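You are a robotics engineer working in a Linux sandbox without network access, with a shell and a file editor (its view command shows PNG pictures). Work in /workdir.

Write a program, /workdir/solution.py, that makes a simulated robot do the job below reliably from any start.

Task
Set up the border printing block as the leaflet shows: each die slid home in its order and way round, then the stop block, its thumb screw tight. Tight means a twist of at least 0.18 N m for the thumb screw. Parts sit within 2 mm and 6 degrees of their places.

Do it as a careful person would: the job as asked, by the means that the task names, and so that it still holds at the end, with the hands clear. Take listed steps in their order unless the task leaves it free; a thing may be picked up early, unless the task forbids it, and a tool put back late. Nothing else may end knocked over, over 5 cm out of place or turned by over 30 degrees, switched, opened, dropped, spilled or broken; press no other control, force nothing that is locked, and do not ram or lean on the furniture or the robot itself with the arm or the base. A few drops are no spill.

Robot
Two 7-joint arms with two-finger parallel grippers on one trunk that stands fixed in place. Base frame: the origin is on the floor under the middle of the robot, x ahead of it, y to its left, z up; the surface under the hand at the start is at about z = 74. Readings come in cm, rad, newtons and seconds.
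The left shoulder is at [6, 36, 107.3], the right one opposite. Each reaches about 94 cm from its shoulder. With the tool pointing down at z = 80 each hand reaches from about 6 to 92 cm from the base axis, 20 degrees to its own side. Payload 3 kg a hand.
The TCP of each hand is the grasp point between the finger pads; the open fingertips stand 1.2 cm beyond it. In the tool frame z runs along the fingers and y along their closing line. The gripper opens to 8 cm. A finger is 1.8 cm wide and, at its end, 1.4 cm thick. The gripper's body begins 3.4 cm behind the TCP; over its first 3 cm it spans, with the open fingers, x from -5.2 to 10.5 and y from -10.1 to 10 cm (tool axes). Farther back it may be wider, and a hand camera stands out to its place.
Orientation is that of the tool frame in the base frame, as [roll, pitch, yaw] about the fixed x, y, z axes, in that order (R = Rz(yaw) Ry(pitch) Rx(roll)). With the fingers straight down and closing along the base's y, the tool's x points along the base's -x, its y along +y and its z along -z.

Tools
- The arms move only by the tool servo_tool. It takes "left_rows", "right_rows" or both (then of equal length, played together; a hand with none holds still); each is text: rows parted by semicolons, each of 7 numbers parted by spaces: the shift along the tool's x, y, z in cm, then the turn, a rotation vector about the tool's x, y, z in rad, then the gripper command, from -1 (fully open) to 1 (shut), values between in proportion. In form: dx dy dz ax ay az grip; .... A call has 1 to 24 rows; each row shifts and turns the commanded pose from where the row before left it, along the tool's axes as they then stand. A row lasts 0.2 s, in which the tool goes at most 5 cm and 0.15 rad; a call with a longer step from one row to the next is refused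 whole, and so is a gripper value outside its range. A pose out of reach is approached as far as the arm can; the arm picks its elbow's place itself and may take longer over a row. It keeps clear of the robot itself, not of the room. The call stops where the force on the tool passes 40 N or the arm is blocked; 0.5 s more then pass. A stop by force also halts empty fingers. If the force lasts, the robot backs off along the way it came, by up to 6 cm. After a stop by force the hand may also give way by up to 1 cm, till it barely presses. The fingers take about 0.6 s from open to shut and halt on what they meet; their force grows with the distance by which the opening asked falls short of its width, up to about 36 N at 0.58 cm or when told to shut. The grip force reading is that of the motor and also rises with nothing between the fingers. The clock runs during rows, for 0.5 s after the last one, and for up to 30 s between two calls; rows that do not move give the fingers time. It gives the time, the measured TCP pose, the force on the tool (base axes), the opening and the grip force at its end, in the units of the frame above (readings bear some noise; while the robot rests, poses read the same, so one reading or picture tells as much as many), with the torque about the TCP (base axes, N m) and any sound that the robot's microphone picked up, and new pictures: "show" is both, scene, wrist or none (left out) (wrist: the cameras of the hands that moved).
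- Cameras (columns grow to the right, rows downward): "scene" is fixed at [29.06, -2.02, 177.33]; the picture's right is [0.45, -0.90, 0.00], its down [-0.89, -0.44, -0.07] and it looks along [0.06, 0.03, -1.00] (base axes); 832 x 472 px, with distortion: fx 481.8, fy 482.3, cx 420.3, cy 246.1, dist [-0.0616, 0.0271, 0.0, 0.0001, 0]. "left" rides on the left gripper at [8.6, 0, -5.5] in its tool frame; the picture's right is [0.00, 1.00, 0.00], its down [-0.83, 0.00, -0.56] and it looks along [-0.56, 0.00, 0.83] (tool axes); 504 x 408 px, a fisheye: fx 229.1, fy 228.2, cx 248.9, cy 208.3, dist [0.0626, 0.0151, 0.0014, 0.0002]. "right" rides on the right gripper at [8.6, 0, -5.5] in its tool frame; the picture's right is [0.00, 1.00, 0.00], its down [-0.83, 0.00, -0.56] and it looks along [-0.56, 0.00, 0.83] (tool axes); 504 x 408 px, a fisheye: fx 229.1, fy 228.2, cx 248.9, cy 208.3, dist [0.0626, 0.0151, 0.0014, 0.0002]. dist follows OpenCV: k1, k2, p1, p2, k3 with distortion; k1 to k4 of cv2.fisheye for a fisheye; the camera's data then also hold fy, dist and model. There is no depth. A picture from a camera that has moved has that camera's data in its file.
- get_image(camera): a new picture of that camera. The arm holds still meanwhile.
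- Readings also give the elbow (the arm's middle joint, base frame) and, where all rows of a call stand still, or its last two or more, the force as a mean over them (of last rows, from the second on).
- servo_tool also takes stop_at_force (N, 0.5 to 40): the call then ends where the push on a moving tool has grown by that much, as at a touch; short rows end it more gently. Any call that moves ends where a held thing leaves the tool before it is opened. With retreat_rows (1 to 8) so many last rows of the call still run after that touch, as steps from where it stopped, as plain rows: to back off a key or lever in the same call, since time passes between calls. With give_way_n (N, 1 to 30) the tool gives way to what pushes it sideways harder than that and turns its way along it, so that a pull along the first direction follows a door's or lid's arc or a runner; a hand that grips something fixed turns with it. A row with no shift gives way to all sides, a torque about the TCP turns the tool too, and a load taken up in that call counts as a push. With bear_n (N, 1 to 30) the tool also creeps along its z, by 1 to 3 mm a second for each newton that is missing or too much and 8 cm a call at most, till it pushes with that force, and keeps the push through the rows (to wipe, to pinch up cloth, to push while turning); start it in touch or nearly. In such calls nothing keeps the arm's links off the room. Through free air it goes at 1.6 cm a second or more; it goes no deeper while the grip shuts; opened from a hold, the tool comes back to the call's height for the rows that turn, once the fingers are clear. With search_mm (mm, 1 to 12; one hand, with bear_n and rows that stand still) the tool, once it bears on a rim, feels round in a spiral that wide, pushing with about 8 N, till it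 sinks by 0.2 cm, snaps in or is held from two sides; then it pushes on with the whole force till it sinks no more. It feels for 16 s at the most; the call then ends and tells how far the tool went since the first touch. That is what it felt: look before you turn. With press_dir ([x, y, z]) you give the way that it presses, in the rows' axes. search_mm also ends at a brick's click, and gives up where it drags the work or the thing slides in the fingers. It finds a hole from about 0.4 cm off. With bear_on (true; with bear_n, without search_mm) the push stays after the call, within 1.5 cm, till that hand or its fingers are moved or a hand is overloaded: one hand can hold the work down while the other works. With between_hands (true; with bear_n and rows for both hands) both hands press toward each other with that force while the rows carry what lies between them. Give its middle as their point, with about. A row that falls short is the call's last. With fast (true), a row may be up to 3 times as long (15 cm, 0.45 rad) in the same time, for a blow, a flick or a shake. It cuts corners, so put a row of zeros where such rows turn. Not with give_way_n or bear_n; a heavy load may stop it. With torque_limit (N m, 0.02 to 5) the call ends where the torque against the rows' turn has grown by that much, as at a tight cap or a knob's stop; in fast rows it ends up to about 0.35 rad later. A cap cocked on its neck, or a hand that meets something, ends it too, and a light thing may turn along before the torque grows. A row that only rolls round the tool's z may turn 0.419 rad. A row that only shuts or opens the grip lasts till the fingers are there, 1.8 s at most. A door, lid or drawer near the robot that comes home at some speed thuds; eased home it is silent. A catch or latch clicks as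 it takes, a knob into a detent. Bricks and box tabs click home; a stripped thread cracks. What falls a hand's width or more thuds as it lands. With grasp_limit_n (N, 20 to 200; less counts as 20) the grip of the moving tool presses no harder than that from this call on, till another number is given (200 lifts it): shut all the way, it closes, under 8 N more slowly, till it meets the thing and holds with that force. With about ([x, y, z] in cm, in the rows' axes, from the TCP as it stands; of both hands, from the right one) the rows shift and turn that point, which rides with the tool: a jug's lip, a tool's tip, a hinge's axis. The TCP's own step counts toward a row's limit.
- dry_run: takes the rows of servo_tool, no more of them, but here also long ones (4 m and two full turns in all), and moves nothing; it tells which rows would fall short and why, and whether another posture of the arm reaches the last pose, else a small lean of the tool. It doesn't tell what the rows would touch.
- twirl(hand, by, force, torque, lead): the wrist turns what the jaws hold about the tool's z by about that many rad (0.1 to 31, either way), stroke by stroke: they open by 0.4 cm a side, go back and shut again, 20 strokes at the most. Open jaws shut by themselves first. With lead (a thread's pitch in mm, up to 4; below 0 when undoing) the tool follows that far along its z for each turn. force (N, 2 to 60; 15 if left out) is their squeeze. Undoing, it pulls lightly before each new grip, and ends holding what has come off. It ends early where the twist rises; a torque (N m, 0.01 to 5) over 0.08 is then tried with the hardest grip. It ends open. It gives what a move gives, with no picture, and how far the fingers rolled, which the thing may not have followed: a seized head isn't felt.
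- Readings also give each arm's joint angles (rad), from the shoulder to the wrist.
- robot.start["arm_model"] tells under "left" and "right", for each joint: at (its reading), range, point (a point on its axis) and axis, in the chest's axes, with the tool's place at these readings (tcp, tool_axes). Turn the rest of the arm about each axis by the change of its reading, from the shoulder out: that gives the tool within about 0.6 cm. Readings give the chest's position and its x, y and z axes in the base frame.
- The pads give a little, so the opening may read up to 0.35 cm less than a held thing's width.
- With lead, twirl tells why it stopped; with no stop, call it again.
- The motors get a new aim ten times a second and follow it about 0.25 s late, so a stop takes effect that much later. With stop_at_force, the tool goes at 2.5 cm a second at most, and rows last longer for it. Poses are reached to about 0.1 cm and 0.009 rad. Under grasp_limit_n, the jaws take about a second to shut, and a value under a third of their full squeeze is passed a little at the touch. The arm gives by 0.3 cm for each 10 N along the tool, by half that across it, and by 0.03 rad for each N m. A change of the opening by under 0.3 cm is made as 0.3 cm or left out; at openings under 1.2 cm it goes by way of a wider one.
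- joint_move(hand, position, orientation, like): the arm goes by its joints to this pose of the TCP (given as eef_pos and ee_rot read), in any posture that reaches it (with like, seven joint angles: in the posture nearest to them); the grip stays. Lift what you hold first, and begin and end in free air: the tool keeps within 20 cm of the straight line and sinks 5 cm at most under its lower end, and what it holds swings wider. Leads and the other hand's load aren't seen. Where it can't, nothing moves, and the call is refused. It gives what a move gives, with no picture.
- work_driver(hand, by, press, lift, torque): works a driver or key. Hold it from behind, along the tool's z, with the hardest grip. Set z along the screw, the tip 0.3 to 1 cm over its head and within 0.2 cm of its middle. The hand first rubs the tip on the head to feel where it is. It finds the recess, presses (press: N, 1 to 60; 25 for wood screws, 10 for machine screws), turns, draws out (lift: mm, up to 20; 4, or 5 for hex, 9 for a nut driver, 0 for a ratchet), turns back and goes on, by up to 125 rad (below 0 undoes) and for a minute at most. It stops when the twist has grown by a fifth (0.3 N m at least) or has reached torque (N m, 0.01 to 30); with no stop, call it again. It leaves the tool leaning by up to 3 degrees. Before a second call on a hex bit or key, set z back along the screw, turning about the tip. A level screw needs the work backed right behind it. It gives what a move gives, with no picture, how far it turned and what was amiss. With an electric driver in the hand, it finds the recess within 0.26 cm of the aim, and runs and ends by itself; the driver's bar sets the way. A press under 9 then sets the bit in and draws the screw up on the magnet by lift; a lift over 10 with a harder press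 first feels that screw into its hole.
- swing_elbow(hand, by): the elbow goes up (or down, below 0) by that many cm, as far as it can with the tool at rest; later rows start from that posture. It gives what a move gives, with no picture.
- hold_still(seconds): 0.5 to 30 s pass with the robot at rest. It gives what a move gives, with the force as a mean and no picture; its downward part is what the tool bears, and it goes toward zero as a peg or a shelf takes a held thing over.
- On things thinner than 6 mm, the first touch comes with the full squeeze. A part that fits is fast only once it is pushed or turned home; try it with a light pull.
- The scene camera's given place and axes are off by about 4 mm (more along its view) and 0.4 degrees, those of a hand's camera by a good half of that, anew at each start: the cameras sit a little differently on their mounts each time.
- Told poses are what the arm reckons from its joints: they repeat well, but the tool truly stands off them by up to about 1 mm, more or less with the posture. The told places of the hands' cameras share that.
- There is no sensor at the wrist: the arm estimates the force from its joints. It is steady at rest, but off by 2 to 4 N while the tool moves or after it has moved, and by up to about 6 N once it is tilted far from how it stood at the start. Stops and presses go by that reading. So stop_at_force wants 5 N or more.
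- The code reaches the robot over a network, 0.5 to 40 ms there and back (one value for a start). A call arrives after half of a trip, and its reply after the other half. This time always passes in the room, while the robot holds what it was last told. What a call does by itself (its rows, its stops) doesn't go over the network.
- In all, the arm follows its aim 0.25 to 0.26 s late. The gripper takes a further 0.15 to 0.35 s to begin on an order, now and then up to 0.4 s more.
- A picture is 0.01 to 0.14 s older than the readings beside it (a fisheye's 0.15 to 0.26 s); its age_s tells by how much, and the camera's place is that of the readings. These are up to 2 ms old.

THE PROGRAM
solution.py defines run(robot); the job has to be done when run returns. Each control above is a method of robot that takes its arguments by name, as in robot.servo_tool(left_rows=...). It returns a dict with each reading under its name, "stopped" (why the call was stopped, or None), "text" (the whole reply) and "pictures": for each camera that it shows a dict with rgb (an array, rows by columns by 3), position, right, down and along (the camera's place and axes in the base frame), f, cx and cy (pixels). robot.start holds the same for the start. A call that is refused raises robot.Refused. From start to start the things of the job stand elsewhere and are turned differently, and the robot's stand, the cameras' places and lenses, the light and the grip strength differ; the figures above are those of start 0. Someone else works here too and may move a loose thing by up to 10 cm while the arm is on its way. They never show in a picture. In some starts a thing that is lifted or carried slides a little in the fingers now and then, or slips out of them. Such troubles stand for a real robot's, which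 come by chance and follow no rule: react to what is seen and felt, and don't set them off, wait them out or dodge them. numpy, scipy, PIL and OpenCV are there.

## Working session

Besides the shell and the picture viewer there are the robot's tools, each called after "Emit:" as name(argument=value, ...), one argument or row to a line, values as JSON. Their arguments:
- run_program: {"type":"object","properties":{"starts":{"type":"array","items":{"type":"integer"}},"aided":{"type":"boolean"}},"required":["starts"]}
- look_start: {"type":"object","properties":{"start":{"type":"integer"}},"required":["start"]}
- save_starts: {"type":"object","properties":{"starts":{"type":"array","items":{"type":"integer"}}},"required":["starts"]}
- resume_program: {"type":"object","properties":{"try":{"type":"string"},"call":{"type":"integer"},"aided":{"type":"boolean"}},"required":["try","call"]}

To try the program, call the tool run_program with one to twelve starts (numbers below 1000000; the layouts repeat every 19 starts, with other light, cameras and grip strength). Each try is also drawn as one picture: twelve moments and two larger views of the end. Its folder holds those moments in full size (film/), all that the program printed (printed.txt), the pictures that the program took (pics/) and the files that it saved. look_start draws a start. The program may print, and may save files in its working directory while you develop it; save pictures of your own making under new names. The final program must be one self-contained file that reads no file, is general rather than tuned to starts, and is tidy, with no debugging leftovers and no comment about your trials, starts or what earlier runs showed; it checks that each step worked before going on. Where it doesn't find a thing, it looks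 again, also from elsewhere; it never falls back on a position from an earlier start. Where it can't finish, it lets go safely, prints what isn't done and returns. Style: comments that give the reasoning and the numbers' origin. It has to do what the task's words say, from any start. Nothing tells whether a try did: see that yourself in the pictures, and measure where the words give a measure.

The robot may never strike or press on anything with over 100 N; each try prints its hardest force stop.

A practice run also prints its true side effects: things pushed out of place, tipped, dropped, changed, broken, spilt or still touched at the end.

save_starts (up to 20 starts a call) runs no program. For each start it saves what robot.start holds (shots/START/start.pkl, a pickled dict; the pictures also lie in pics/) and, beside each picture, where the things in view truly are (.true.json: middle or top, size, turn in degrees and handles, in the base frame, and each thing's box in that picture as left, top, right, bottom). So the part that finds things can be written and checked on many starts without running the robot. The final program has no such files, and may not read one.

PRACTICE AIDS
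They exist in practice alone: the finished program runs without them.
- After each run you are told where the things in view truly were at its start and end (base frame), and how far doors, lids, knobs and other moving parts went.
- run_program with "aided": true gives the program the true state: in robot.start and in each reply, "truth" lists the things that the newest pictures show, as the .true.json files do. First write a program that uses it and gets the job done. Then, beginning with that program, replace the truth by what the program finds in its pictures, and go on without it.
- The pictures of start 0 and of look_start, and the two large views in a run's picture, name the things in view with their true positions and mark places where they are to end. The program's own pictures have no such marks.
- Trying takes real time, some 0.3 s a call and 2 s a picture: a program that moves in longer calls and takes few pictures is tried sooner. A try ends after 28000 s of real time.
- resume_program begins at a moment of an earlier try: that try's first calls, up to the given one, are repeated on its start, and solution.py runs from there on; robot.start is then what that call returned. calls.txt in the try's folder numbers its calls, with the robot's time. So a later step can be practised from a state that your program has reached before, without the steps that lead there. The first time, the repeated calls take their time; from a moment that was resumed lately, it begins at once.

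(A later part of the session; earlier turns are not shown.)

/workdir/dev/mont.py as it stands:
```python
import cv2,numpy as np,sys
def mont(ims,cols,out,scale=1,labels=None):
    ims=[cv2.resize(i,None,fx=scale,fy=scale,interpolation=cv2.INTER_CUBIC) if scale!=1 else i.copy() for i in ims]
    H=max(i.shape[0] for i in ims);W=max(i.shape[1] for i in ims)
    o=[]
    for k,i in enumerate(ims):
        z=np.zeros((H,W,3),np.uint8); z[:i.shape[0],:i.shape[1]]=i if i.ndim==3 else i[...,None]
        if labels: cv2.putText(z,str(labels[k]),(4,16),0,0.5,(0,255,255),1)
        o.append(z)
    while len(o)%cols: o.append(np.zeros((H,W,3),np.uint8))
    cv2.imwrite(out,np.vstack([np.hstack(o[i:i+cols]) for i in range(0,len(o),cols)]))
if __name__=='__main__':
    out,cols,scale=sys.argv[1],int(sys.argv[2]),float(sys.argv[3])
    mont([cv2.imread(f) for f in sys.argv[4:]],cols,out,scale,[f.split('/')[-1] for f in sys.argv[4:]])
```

View /workdir/pics/a.png

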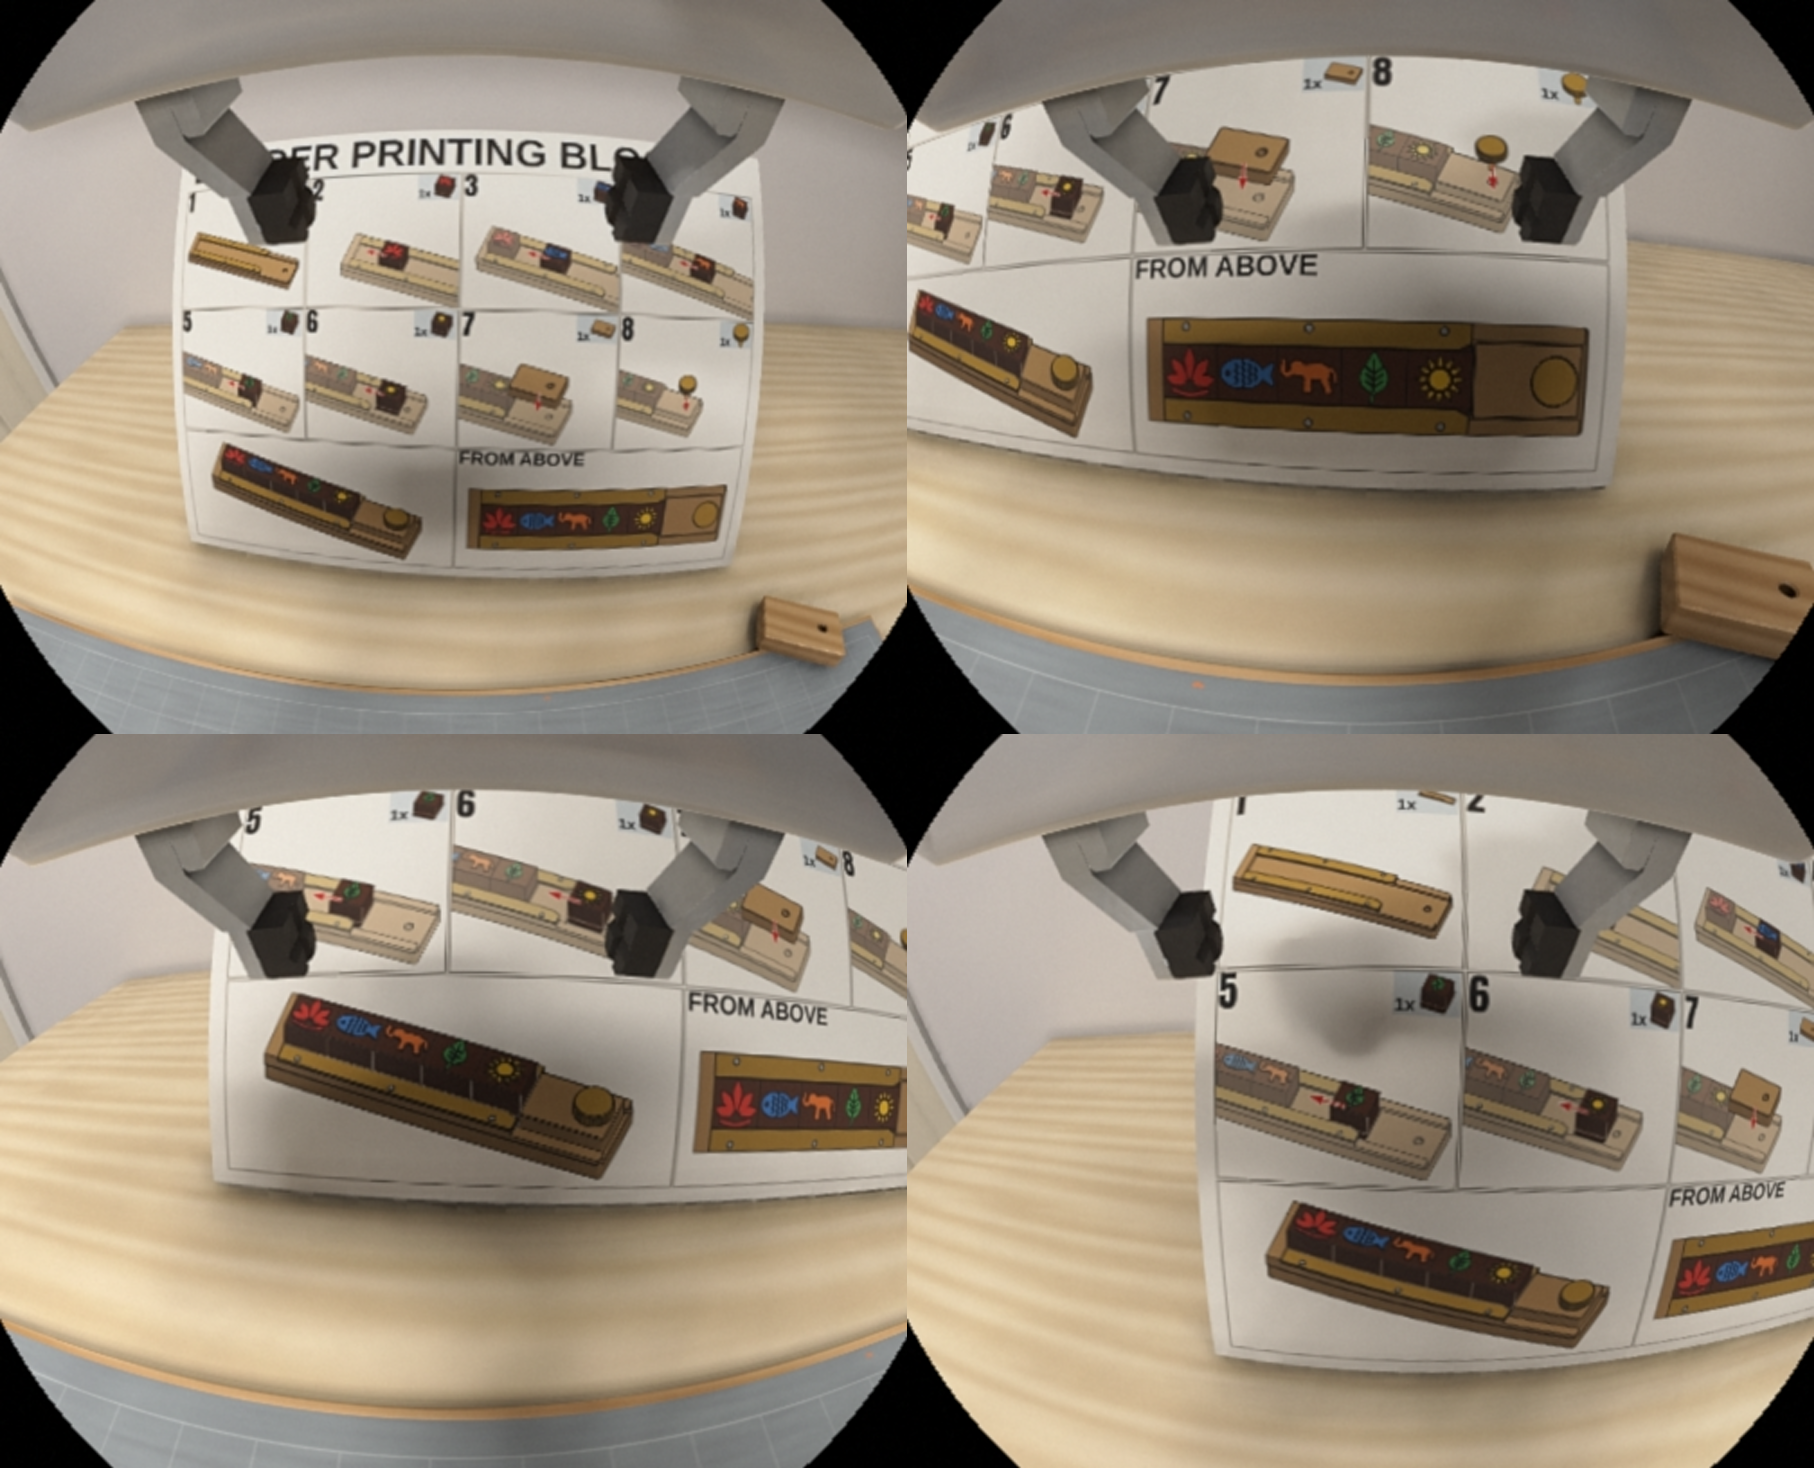

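View /workdir/pics/b.png

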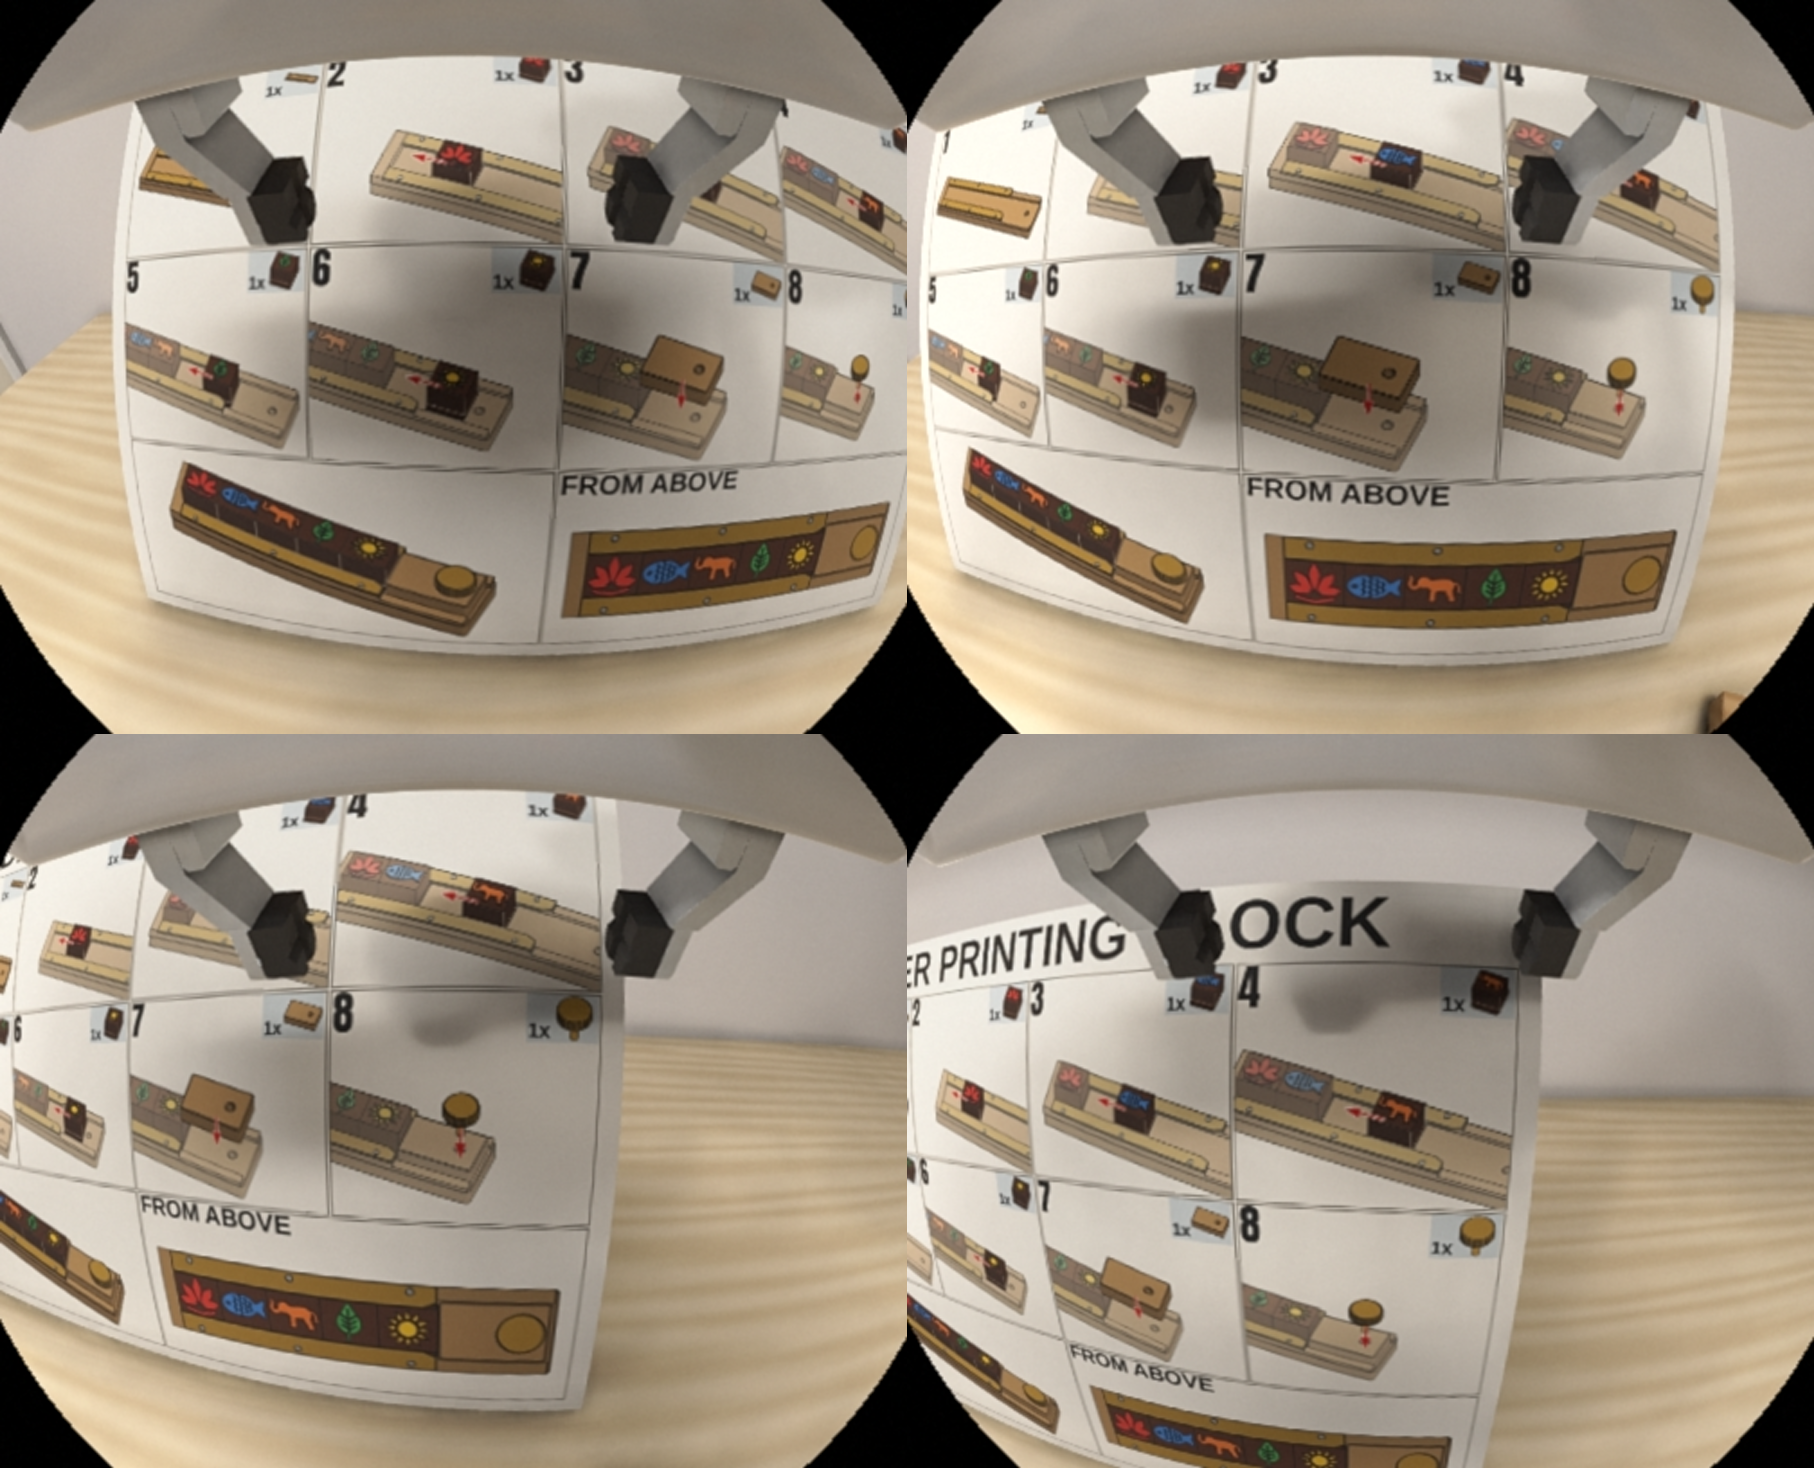

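View /workdir/pics/c.png

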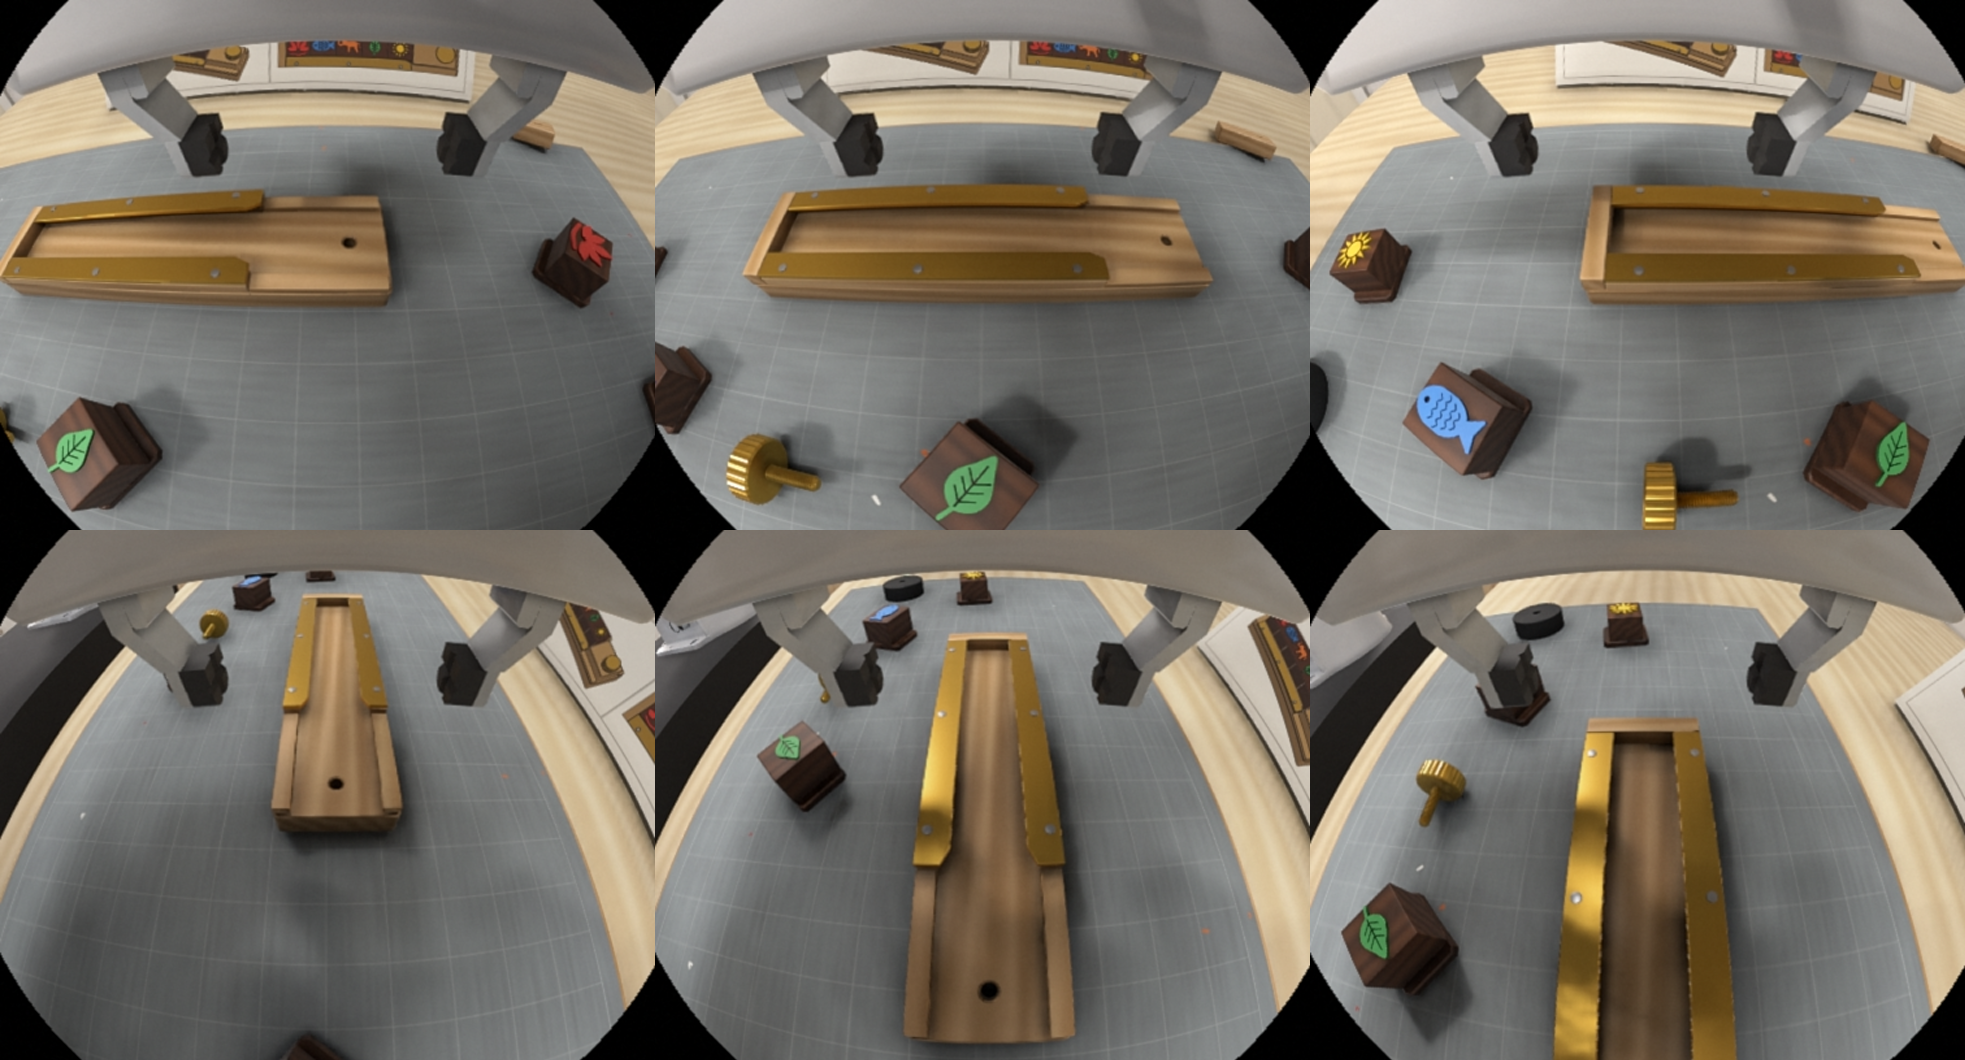

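View /workdir/pics/d.png

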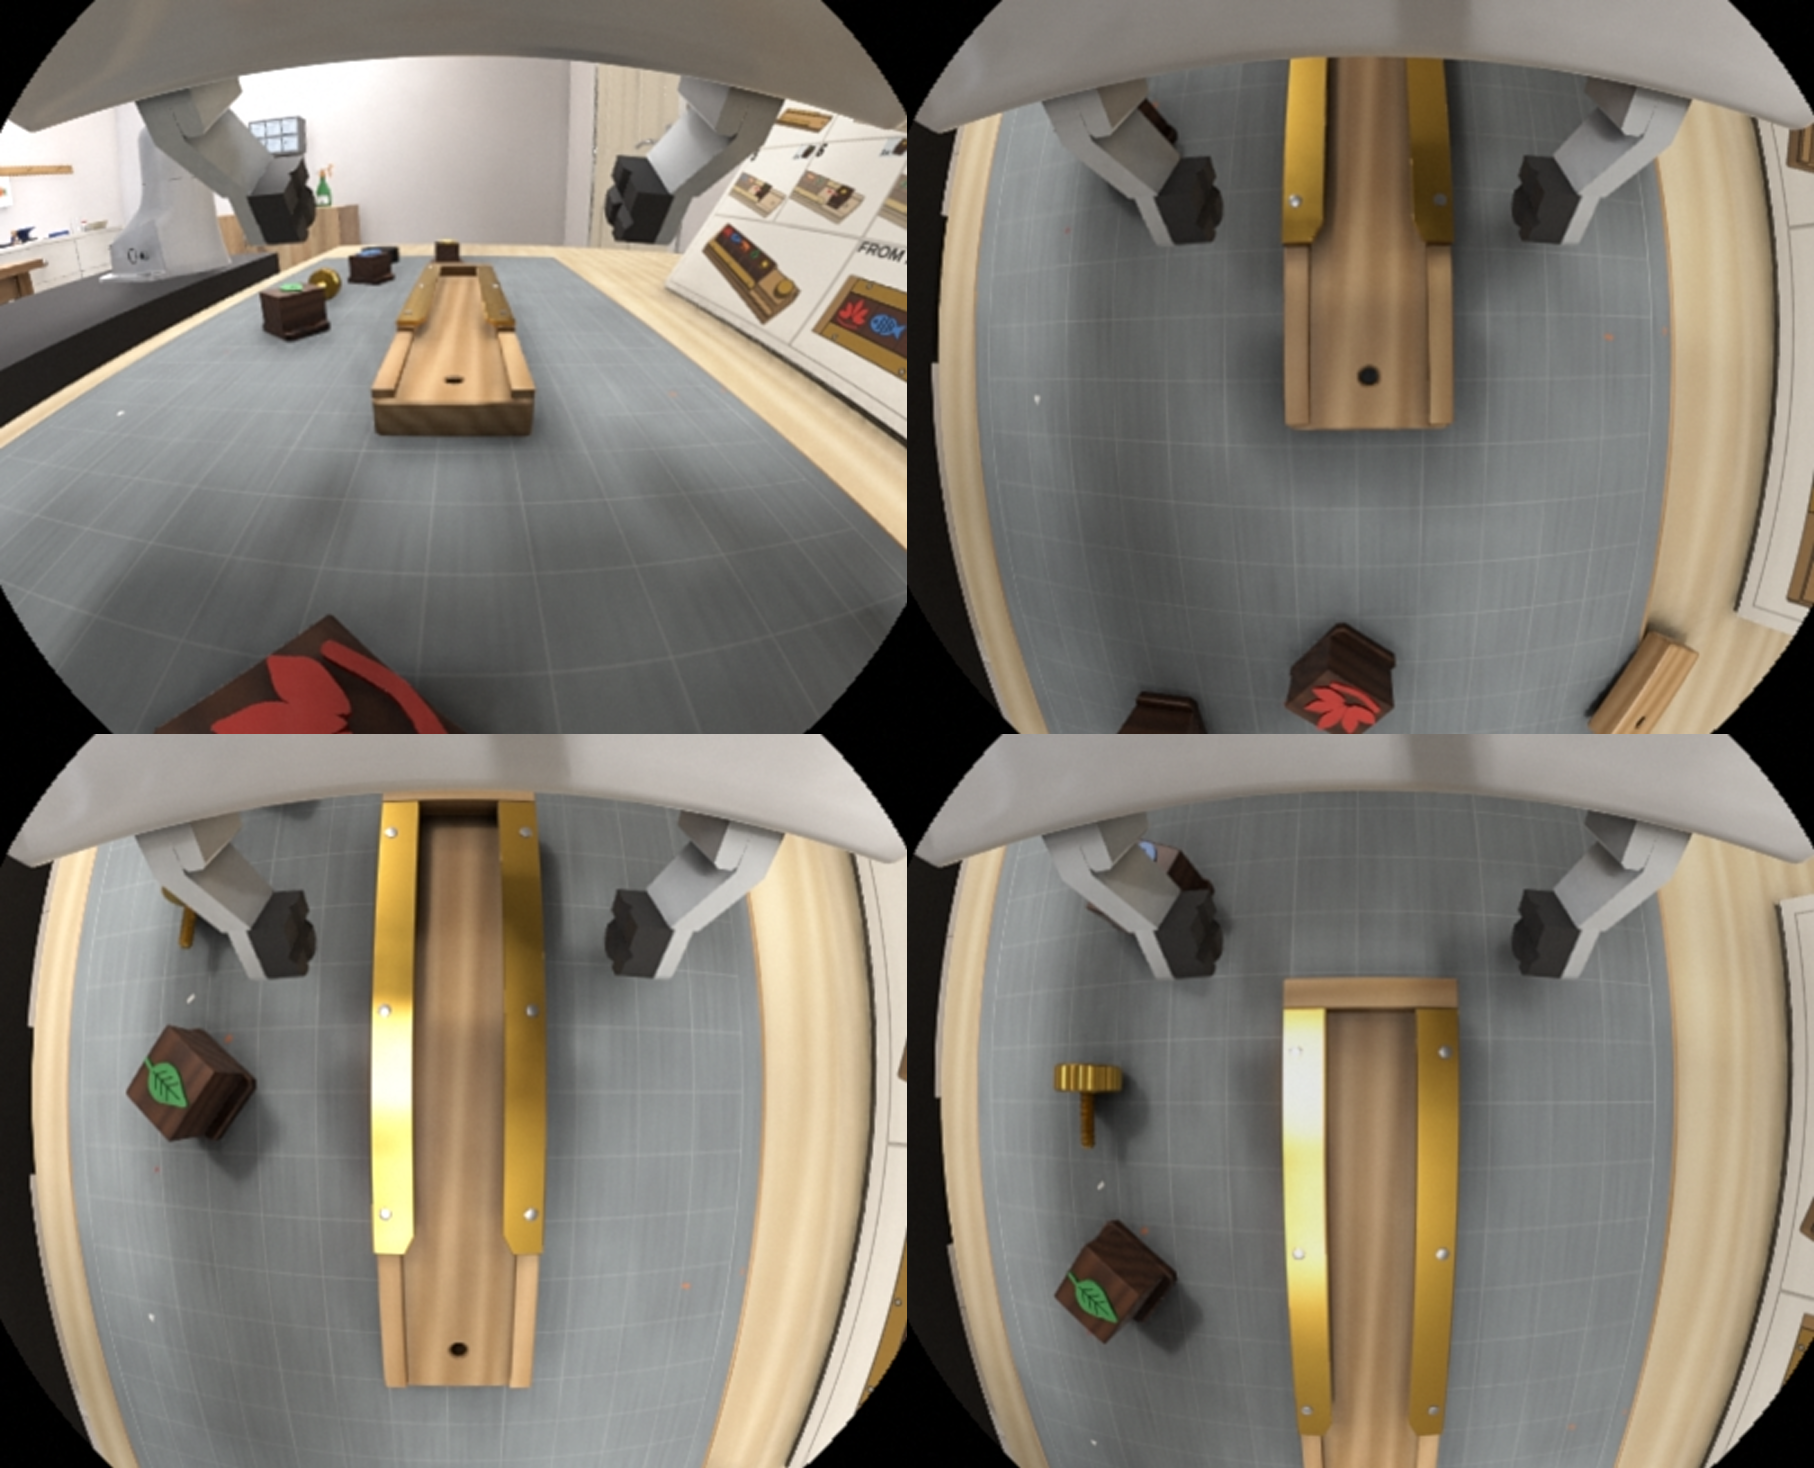

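View /workdir/pics/e.png

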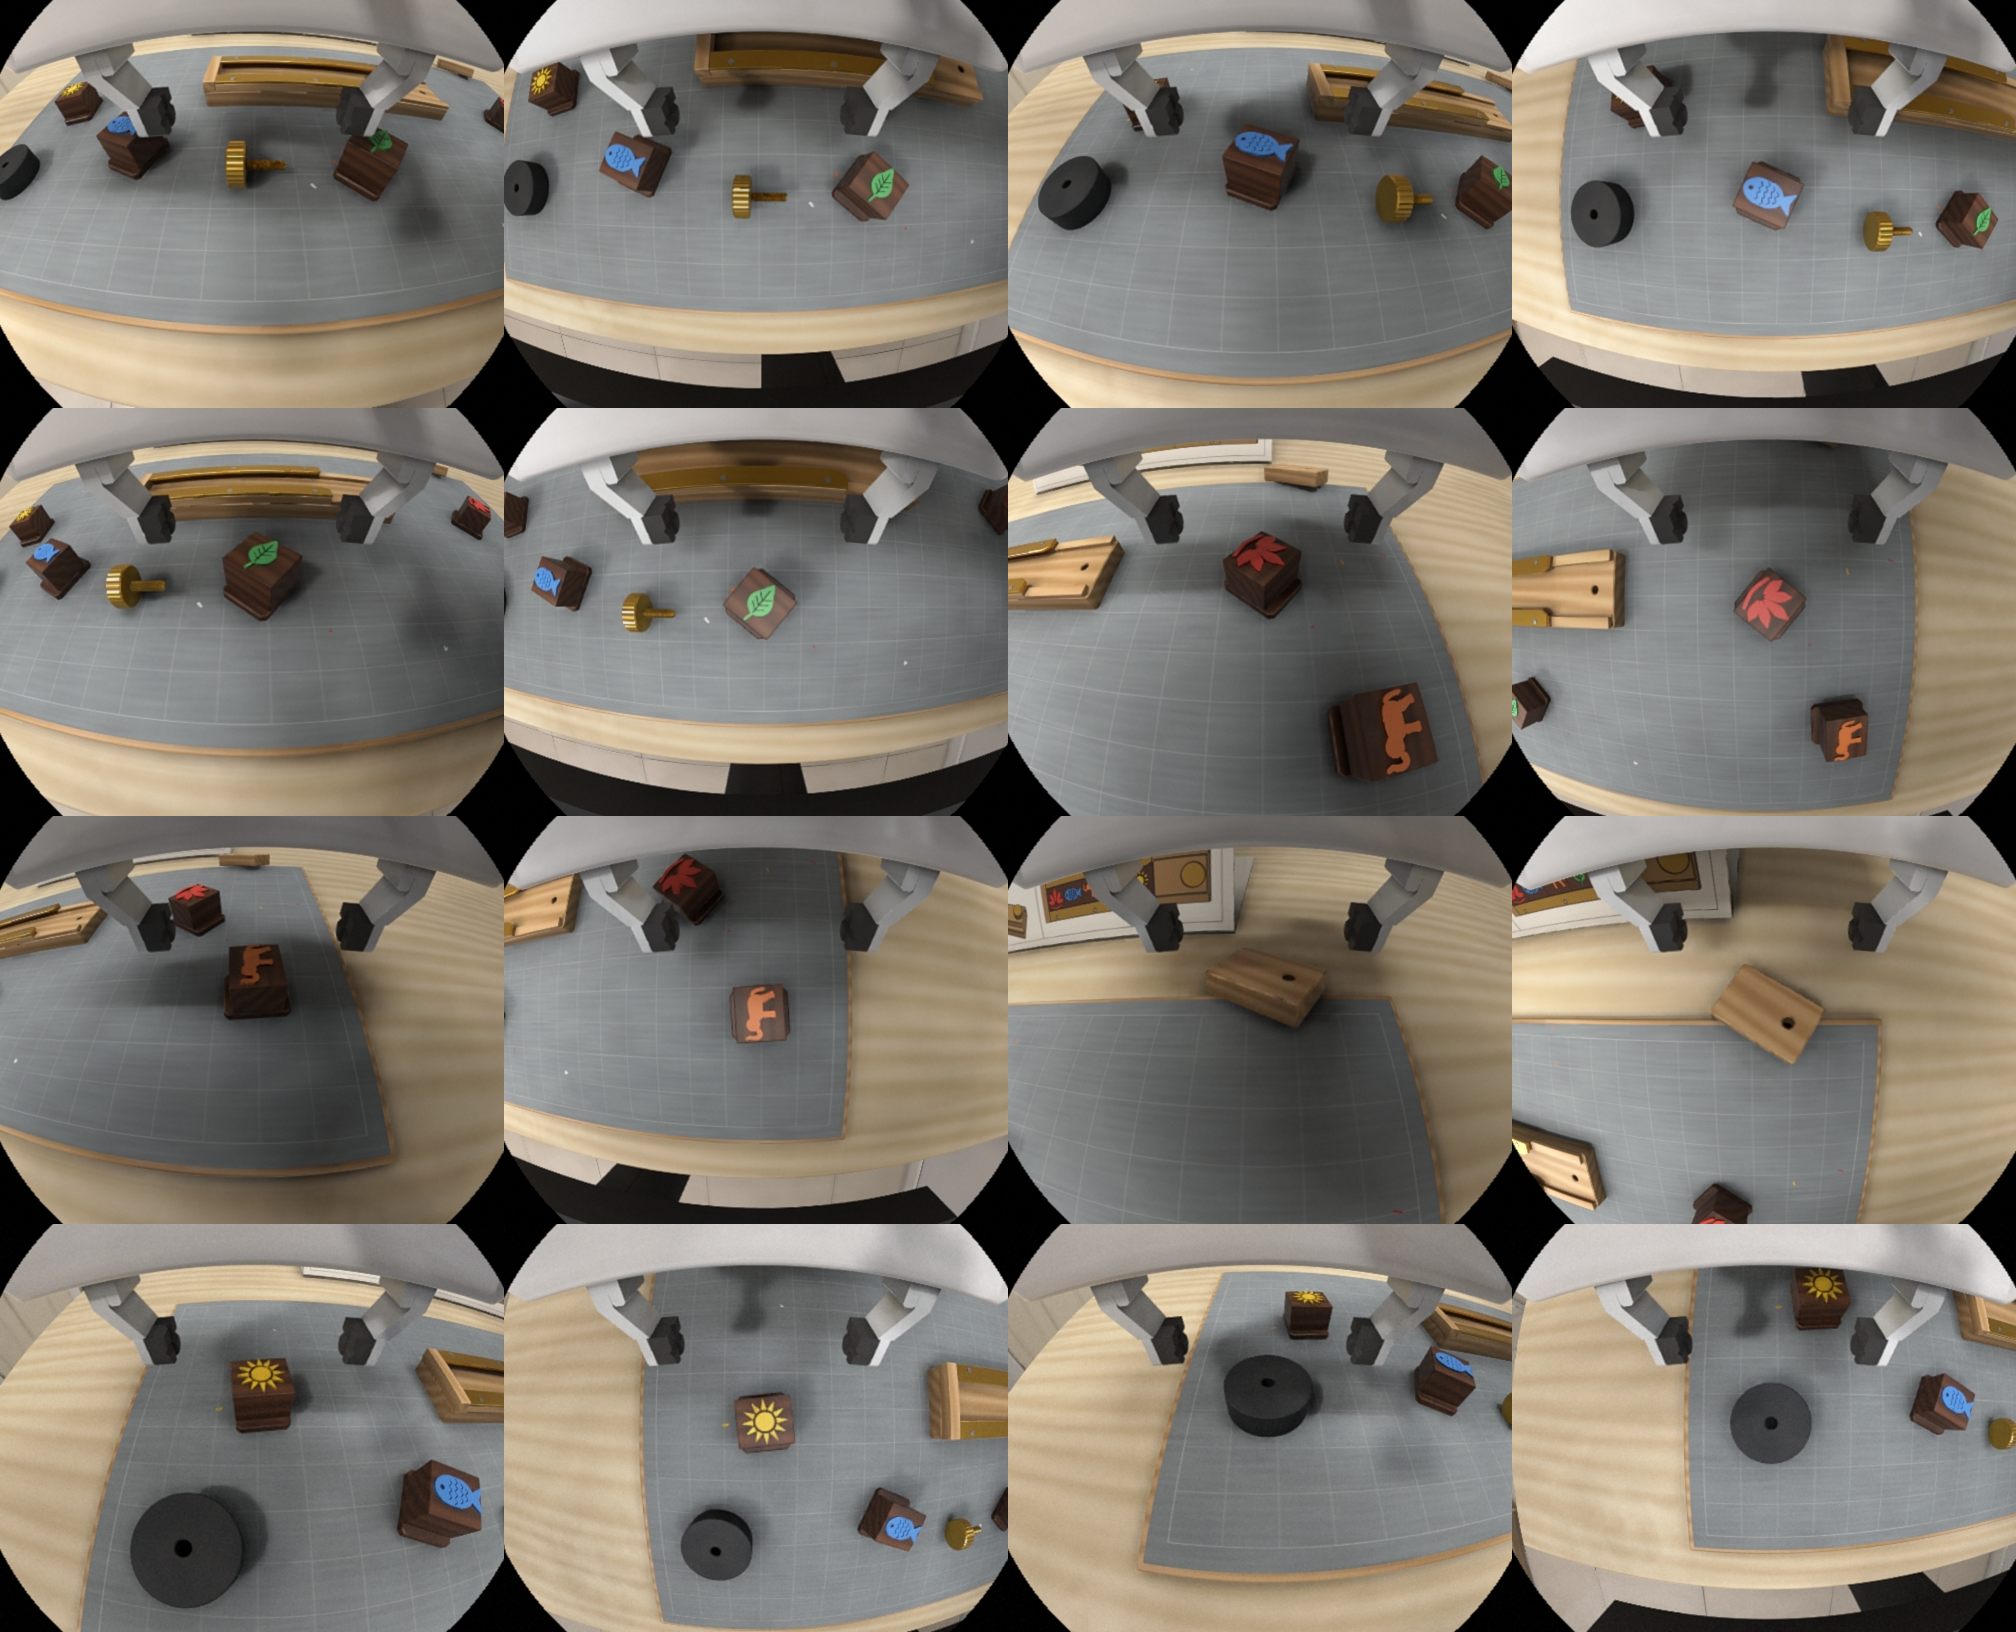

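```bash
cd /workdir; cat > dev/geo.py <<'EOF'
import numpy as np, cv2, pickle
from scipy.spatial.transform import Rotation as Rot
def campose(p):
    R=np.array([p['right'],p['down'],p['along']],float).T
    u,_,vt=np.linalg.svd(R)
    return np.array(p['position'],float),u@vt
def project(p,X,pose=None):
    c,R=pose or campose(p)
    q=(X-c)@R
    if p['model']=='fisheye':
        r=np.hypot(q[...,0],q[...,1])+1e-9; t=np.arctan2(r,q[...,2]); k=p['dist']
        s=t*(1+k[0]*t**2+k[1]*t**4+k[2]*t**6+k[3]*t**8)/r
        x,y=q[...,0]*s,q[...,1]*s
    else:
        x,y=q[...,0]/q[...,2],q[...,1]/q[...,2]; r2=x*x+y*y;k=p['dist']
        s=1+k[0]*r2+k[1]*r2**2+k[4]*r2**3
        x,y=x*s+2*k[2]*x*y+k[3]*(r2+2*x*x),y*s+k[2]*(r2+2*y*y)+2*k[3]*x*y
    return np.stack([x*p['f']+p['cx'],y*p['fy']+p['cy']],-1)
def ortho(p,o,ex,ey,w,h,res):
    u,v=np.meshgrid((np.arange(int(w/res))+.5)*res-w/2,(np.arange(int(h/res))+.5)*res-h/2)
    X=np.array(o,float)+u[...,None]*np.array(ex,float)+v[...,None]*np.array(ey,float)
    uv=project(p,X).astype(np.float32)
    return cv2.remap(np.ascontiguousarray(p['rgb']),uv[...,0],uv[...,1],cv2.INTER_CUBIC)
EOF
python3 - <<'EOF'
import pickle,sys,cv2,json
sys.path.insert(0,'dev')
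from mont import mont
from geo import *
# leaflet panel in all starts, from scene or wrist cameras
ims=[]
for i in range(19):
    d=pickle.load(open(f'shots/{i}/start.pkl','rb'))
    T={}
    for c in ('scene','left','right'):
        for x in json.load(open(f'shots/{i}/pics/000_{c}.true.json'))['things']: T[x['name']]=x
    if 'printing block leaflet' in T:
        l=T['printing block leaflet']; c=np.array(l['centre']); a=np.radians(l['yaw'])
    else:
        c=np.array(T['die holder']['centre'])+[30.5,-4,11.3]; a=-np.pi/2
    ex=np.array([np.cos(a),np.sin(a),0]); ey=np.array([-np.sin(a),np.cos(a),0])
    up=ey*np.sin(.52)+np.array([0,0,np.cos(.52)])
    o=c-ey*9.65-[0,0,13.25]+up*4.5+ex*10
    ims.append(np.hstack([ortho(d['pictures'][k],o,ex,-up,24,11,.1)[...,::-1] for k in ('scene','right')]))
mont(ims,3,'pics/a.png',1.2,list(range(19)))
EOF
```

```text
(no output)
```

View /workdir/pics/a.png

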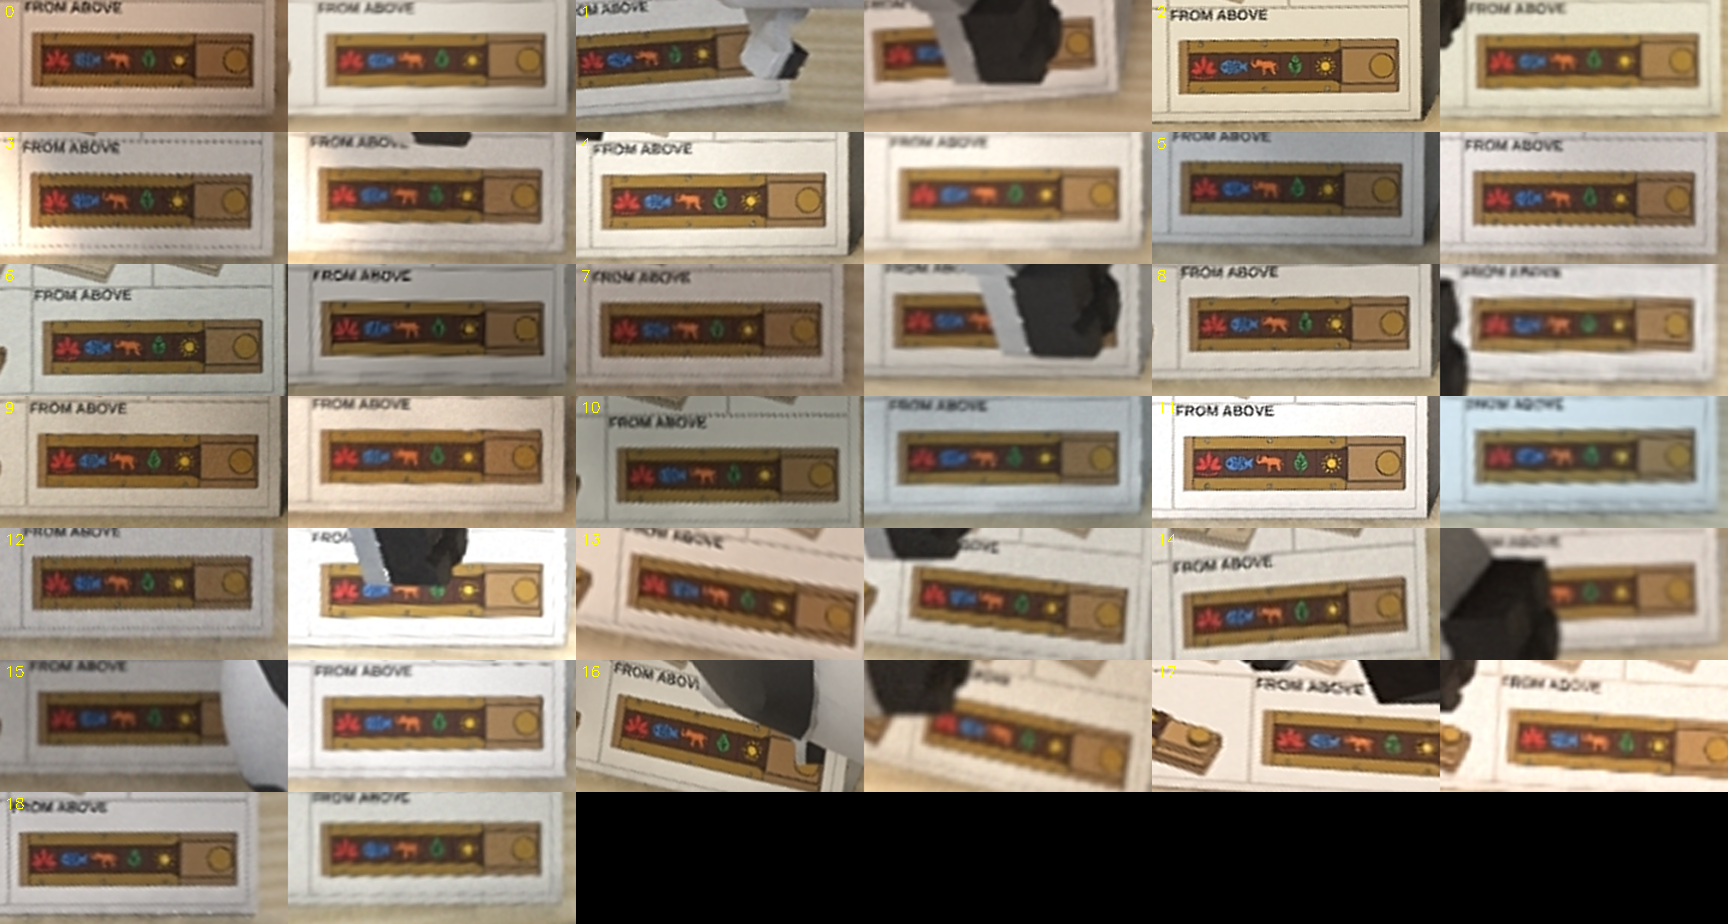

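```bash
cd /workdir; python3 - <<'EOF'
import pickle,sys,cv2,json
sys.path.insert(0,'dev')
from mont import mont
from geo import *
L=pickle.load(open('runs/003_start0/log.pkl','rb'))
def grid(im,w,h,res):
    im=np.ascontiguousarray(im[...,::-1])
    for x in range(-int(w/2),int(w/2)+1):
        u=int((x+w/2)/res); cv2.line(im,(u,0),(u,8),(0,0,255),1); cv2.putText(im,str(x),(u-4,20),0,.35,(0,0,255),1)
    for y in range(-int(h/2),int(h/2)+1):
        v=int((y+h/2)/res); cv2.line(im,(0,v),(8,v),(0,0,255),1); cv2.putText(im,str(y),(10,v+4),0,.35,(0,0,255),1)
    return im
a=grid(ortho(L[19][2],[49.5,1,76.9],[0,-1,0],[-1,0,0],26,7,.018),26,7,.018)
b=grid(ortho(L[18][2],[49.5,-7,76.0],[0,-1,0],[-1,0,0],9,7,.018),9,7,.018)
c=grid(ortho(L[17][2],[49.5,-10.6,76.0],[1,0,0],[0,0,-1],8,4,.009),8,4,.009)
d=grid(ortho(L[12][2],[46.7,1,76.0],[0,-1,0],[0,0,-1],26,4,.018),26,4,.018)
W=a.shape[1]
def pad(x,w,h): 
    z=np.zeros((h,w,3),np.uint8); z[:x.shape[0],:x.shape[1]]=x; return z
cv2.imwrite('pics/a.png',np.vstack([a,d,np.hstack([pad(b,b.shape[1],450),pad(c,W-b.shape[1],450)])]))
f=L[17][2]['rgb'][225:400,300:450,::-1]
s=L[21][2]['rgb'][200:280,200:300,::-1]
e=L[29][2]['rgb'][195:290,205:300,::-1]
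e2=L[27][2]['rgb'][20:150,70:200,::-1]
mont([cv2.resize(x[::-1,::-1],(440,440),interpolation=cv2.INTER_CUBIC) for x in (f[10:160],s[:,10:90],e,e2)],4,'pics/b.png')
EOF
```

```text
(no output)
```

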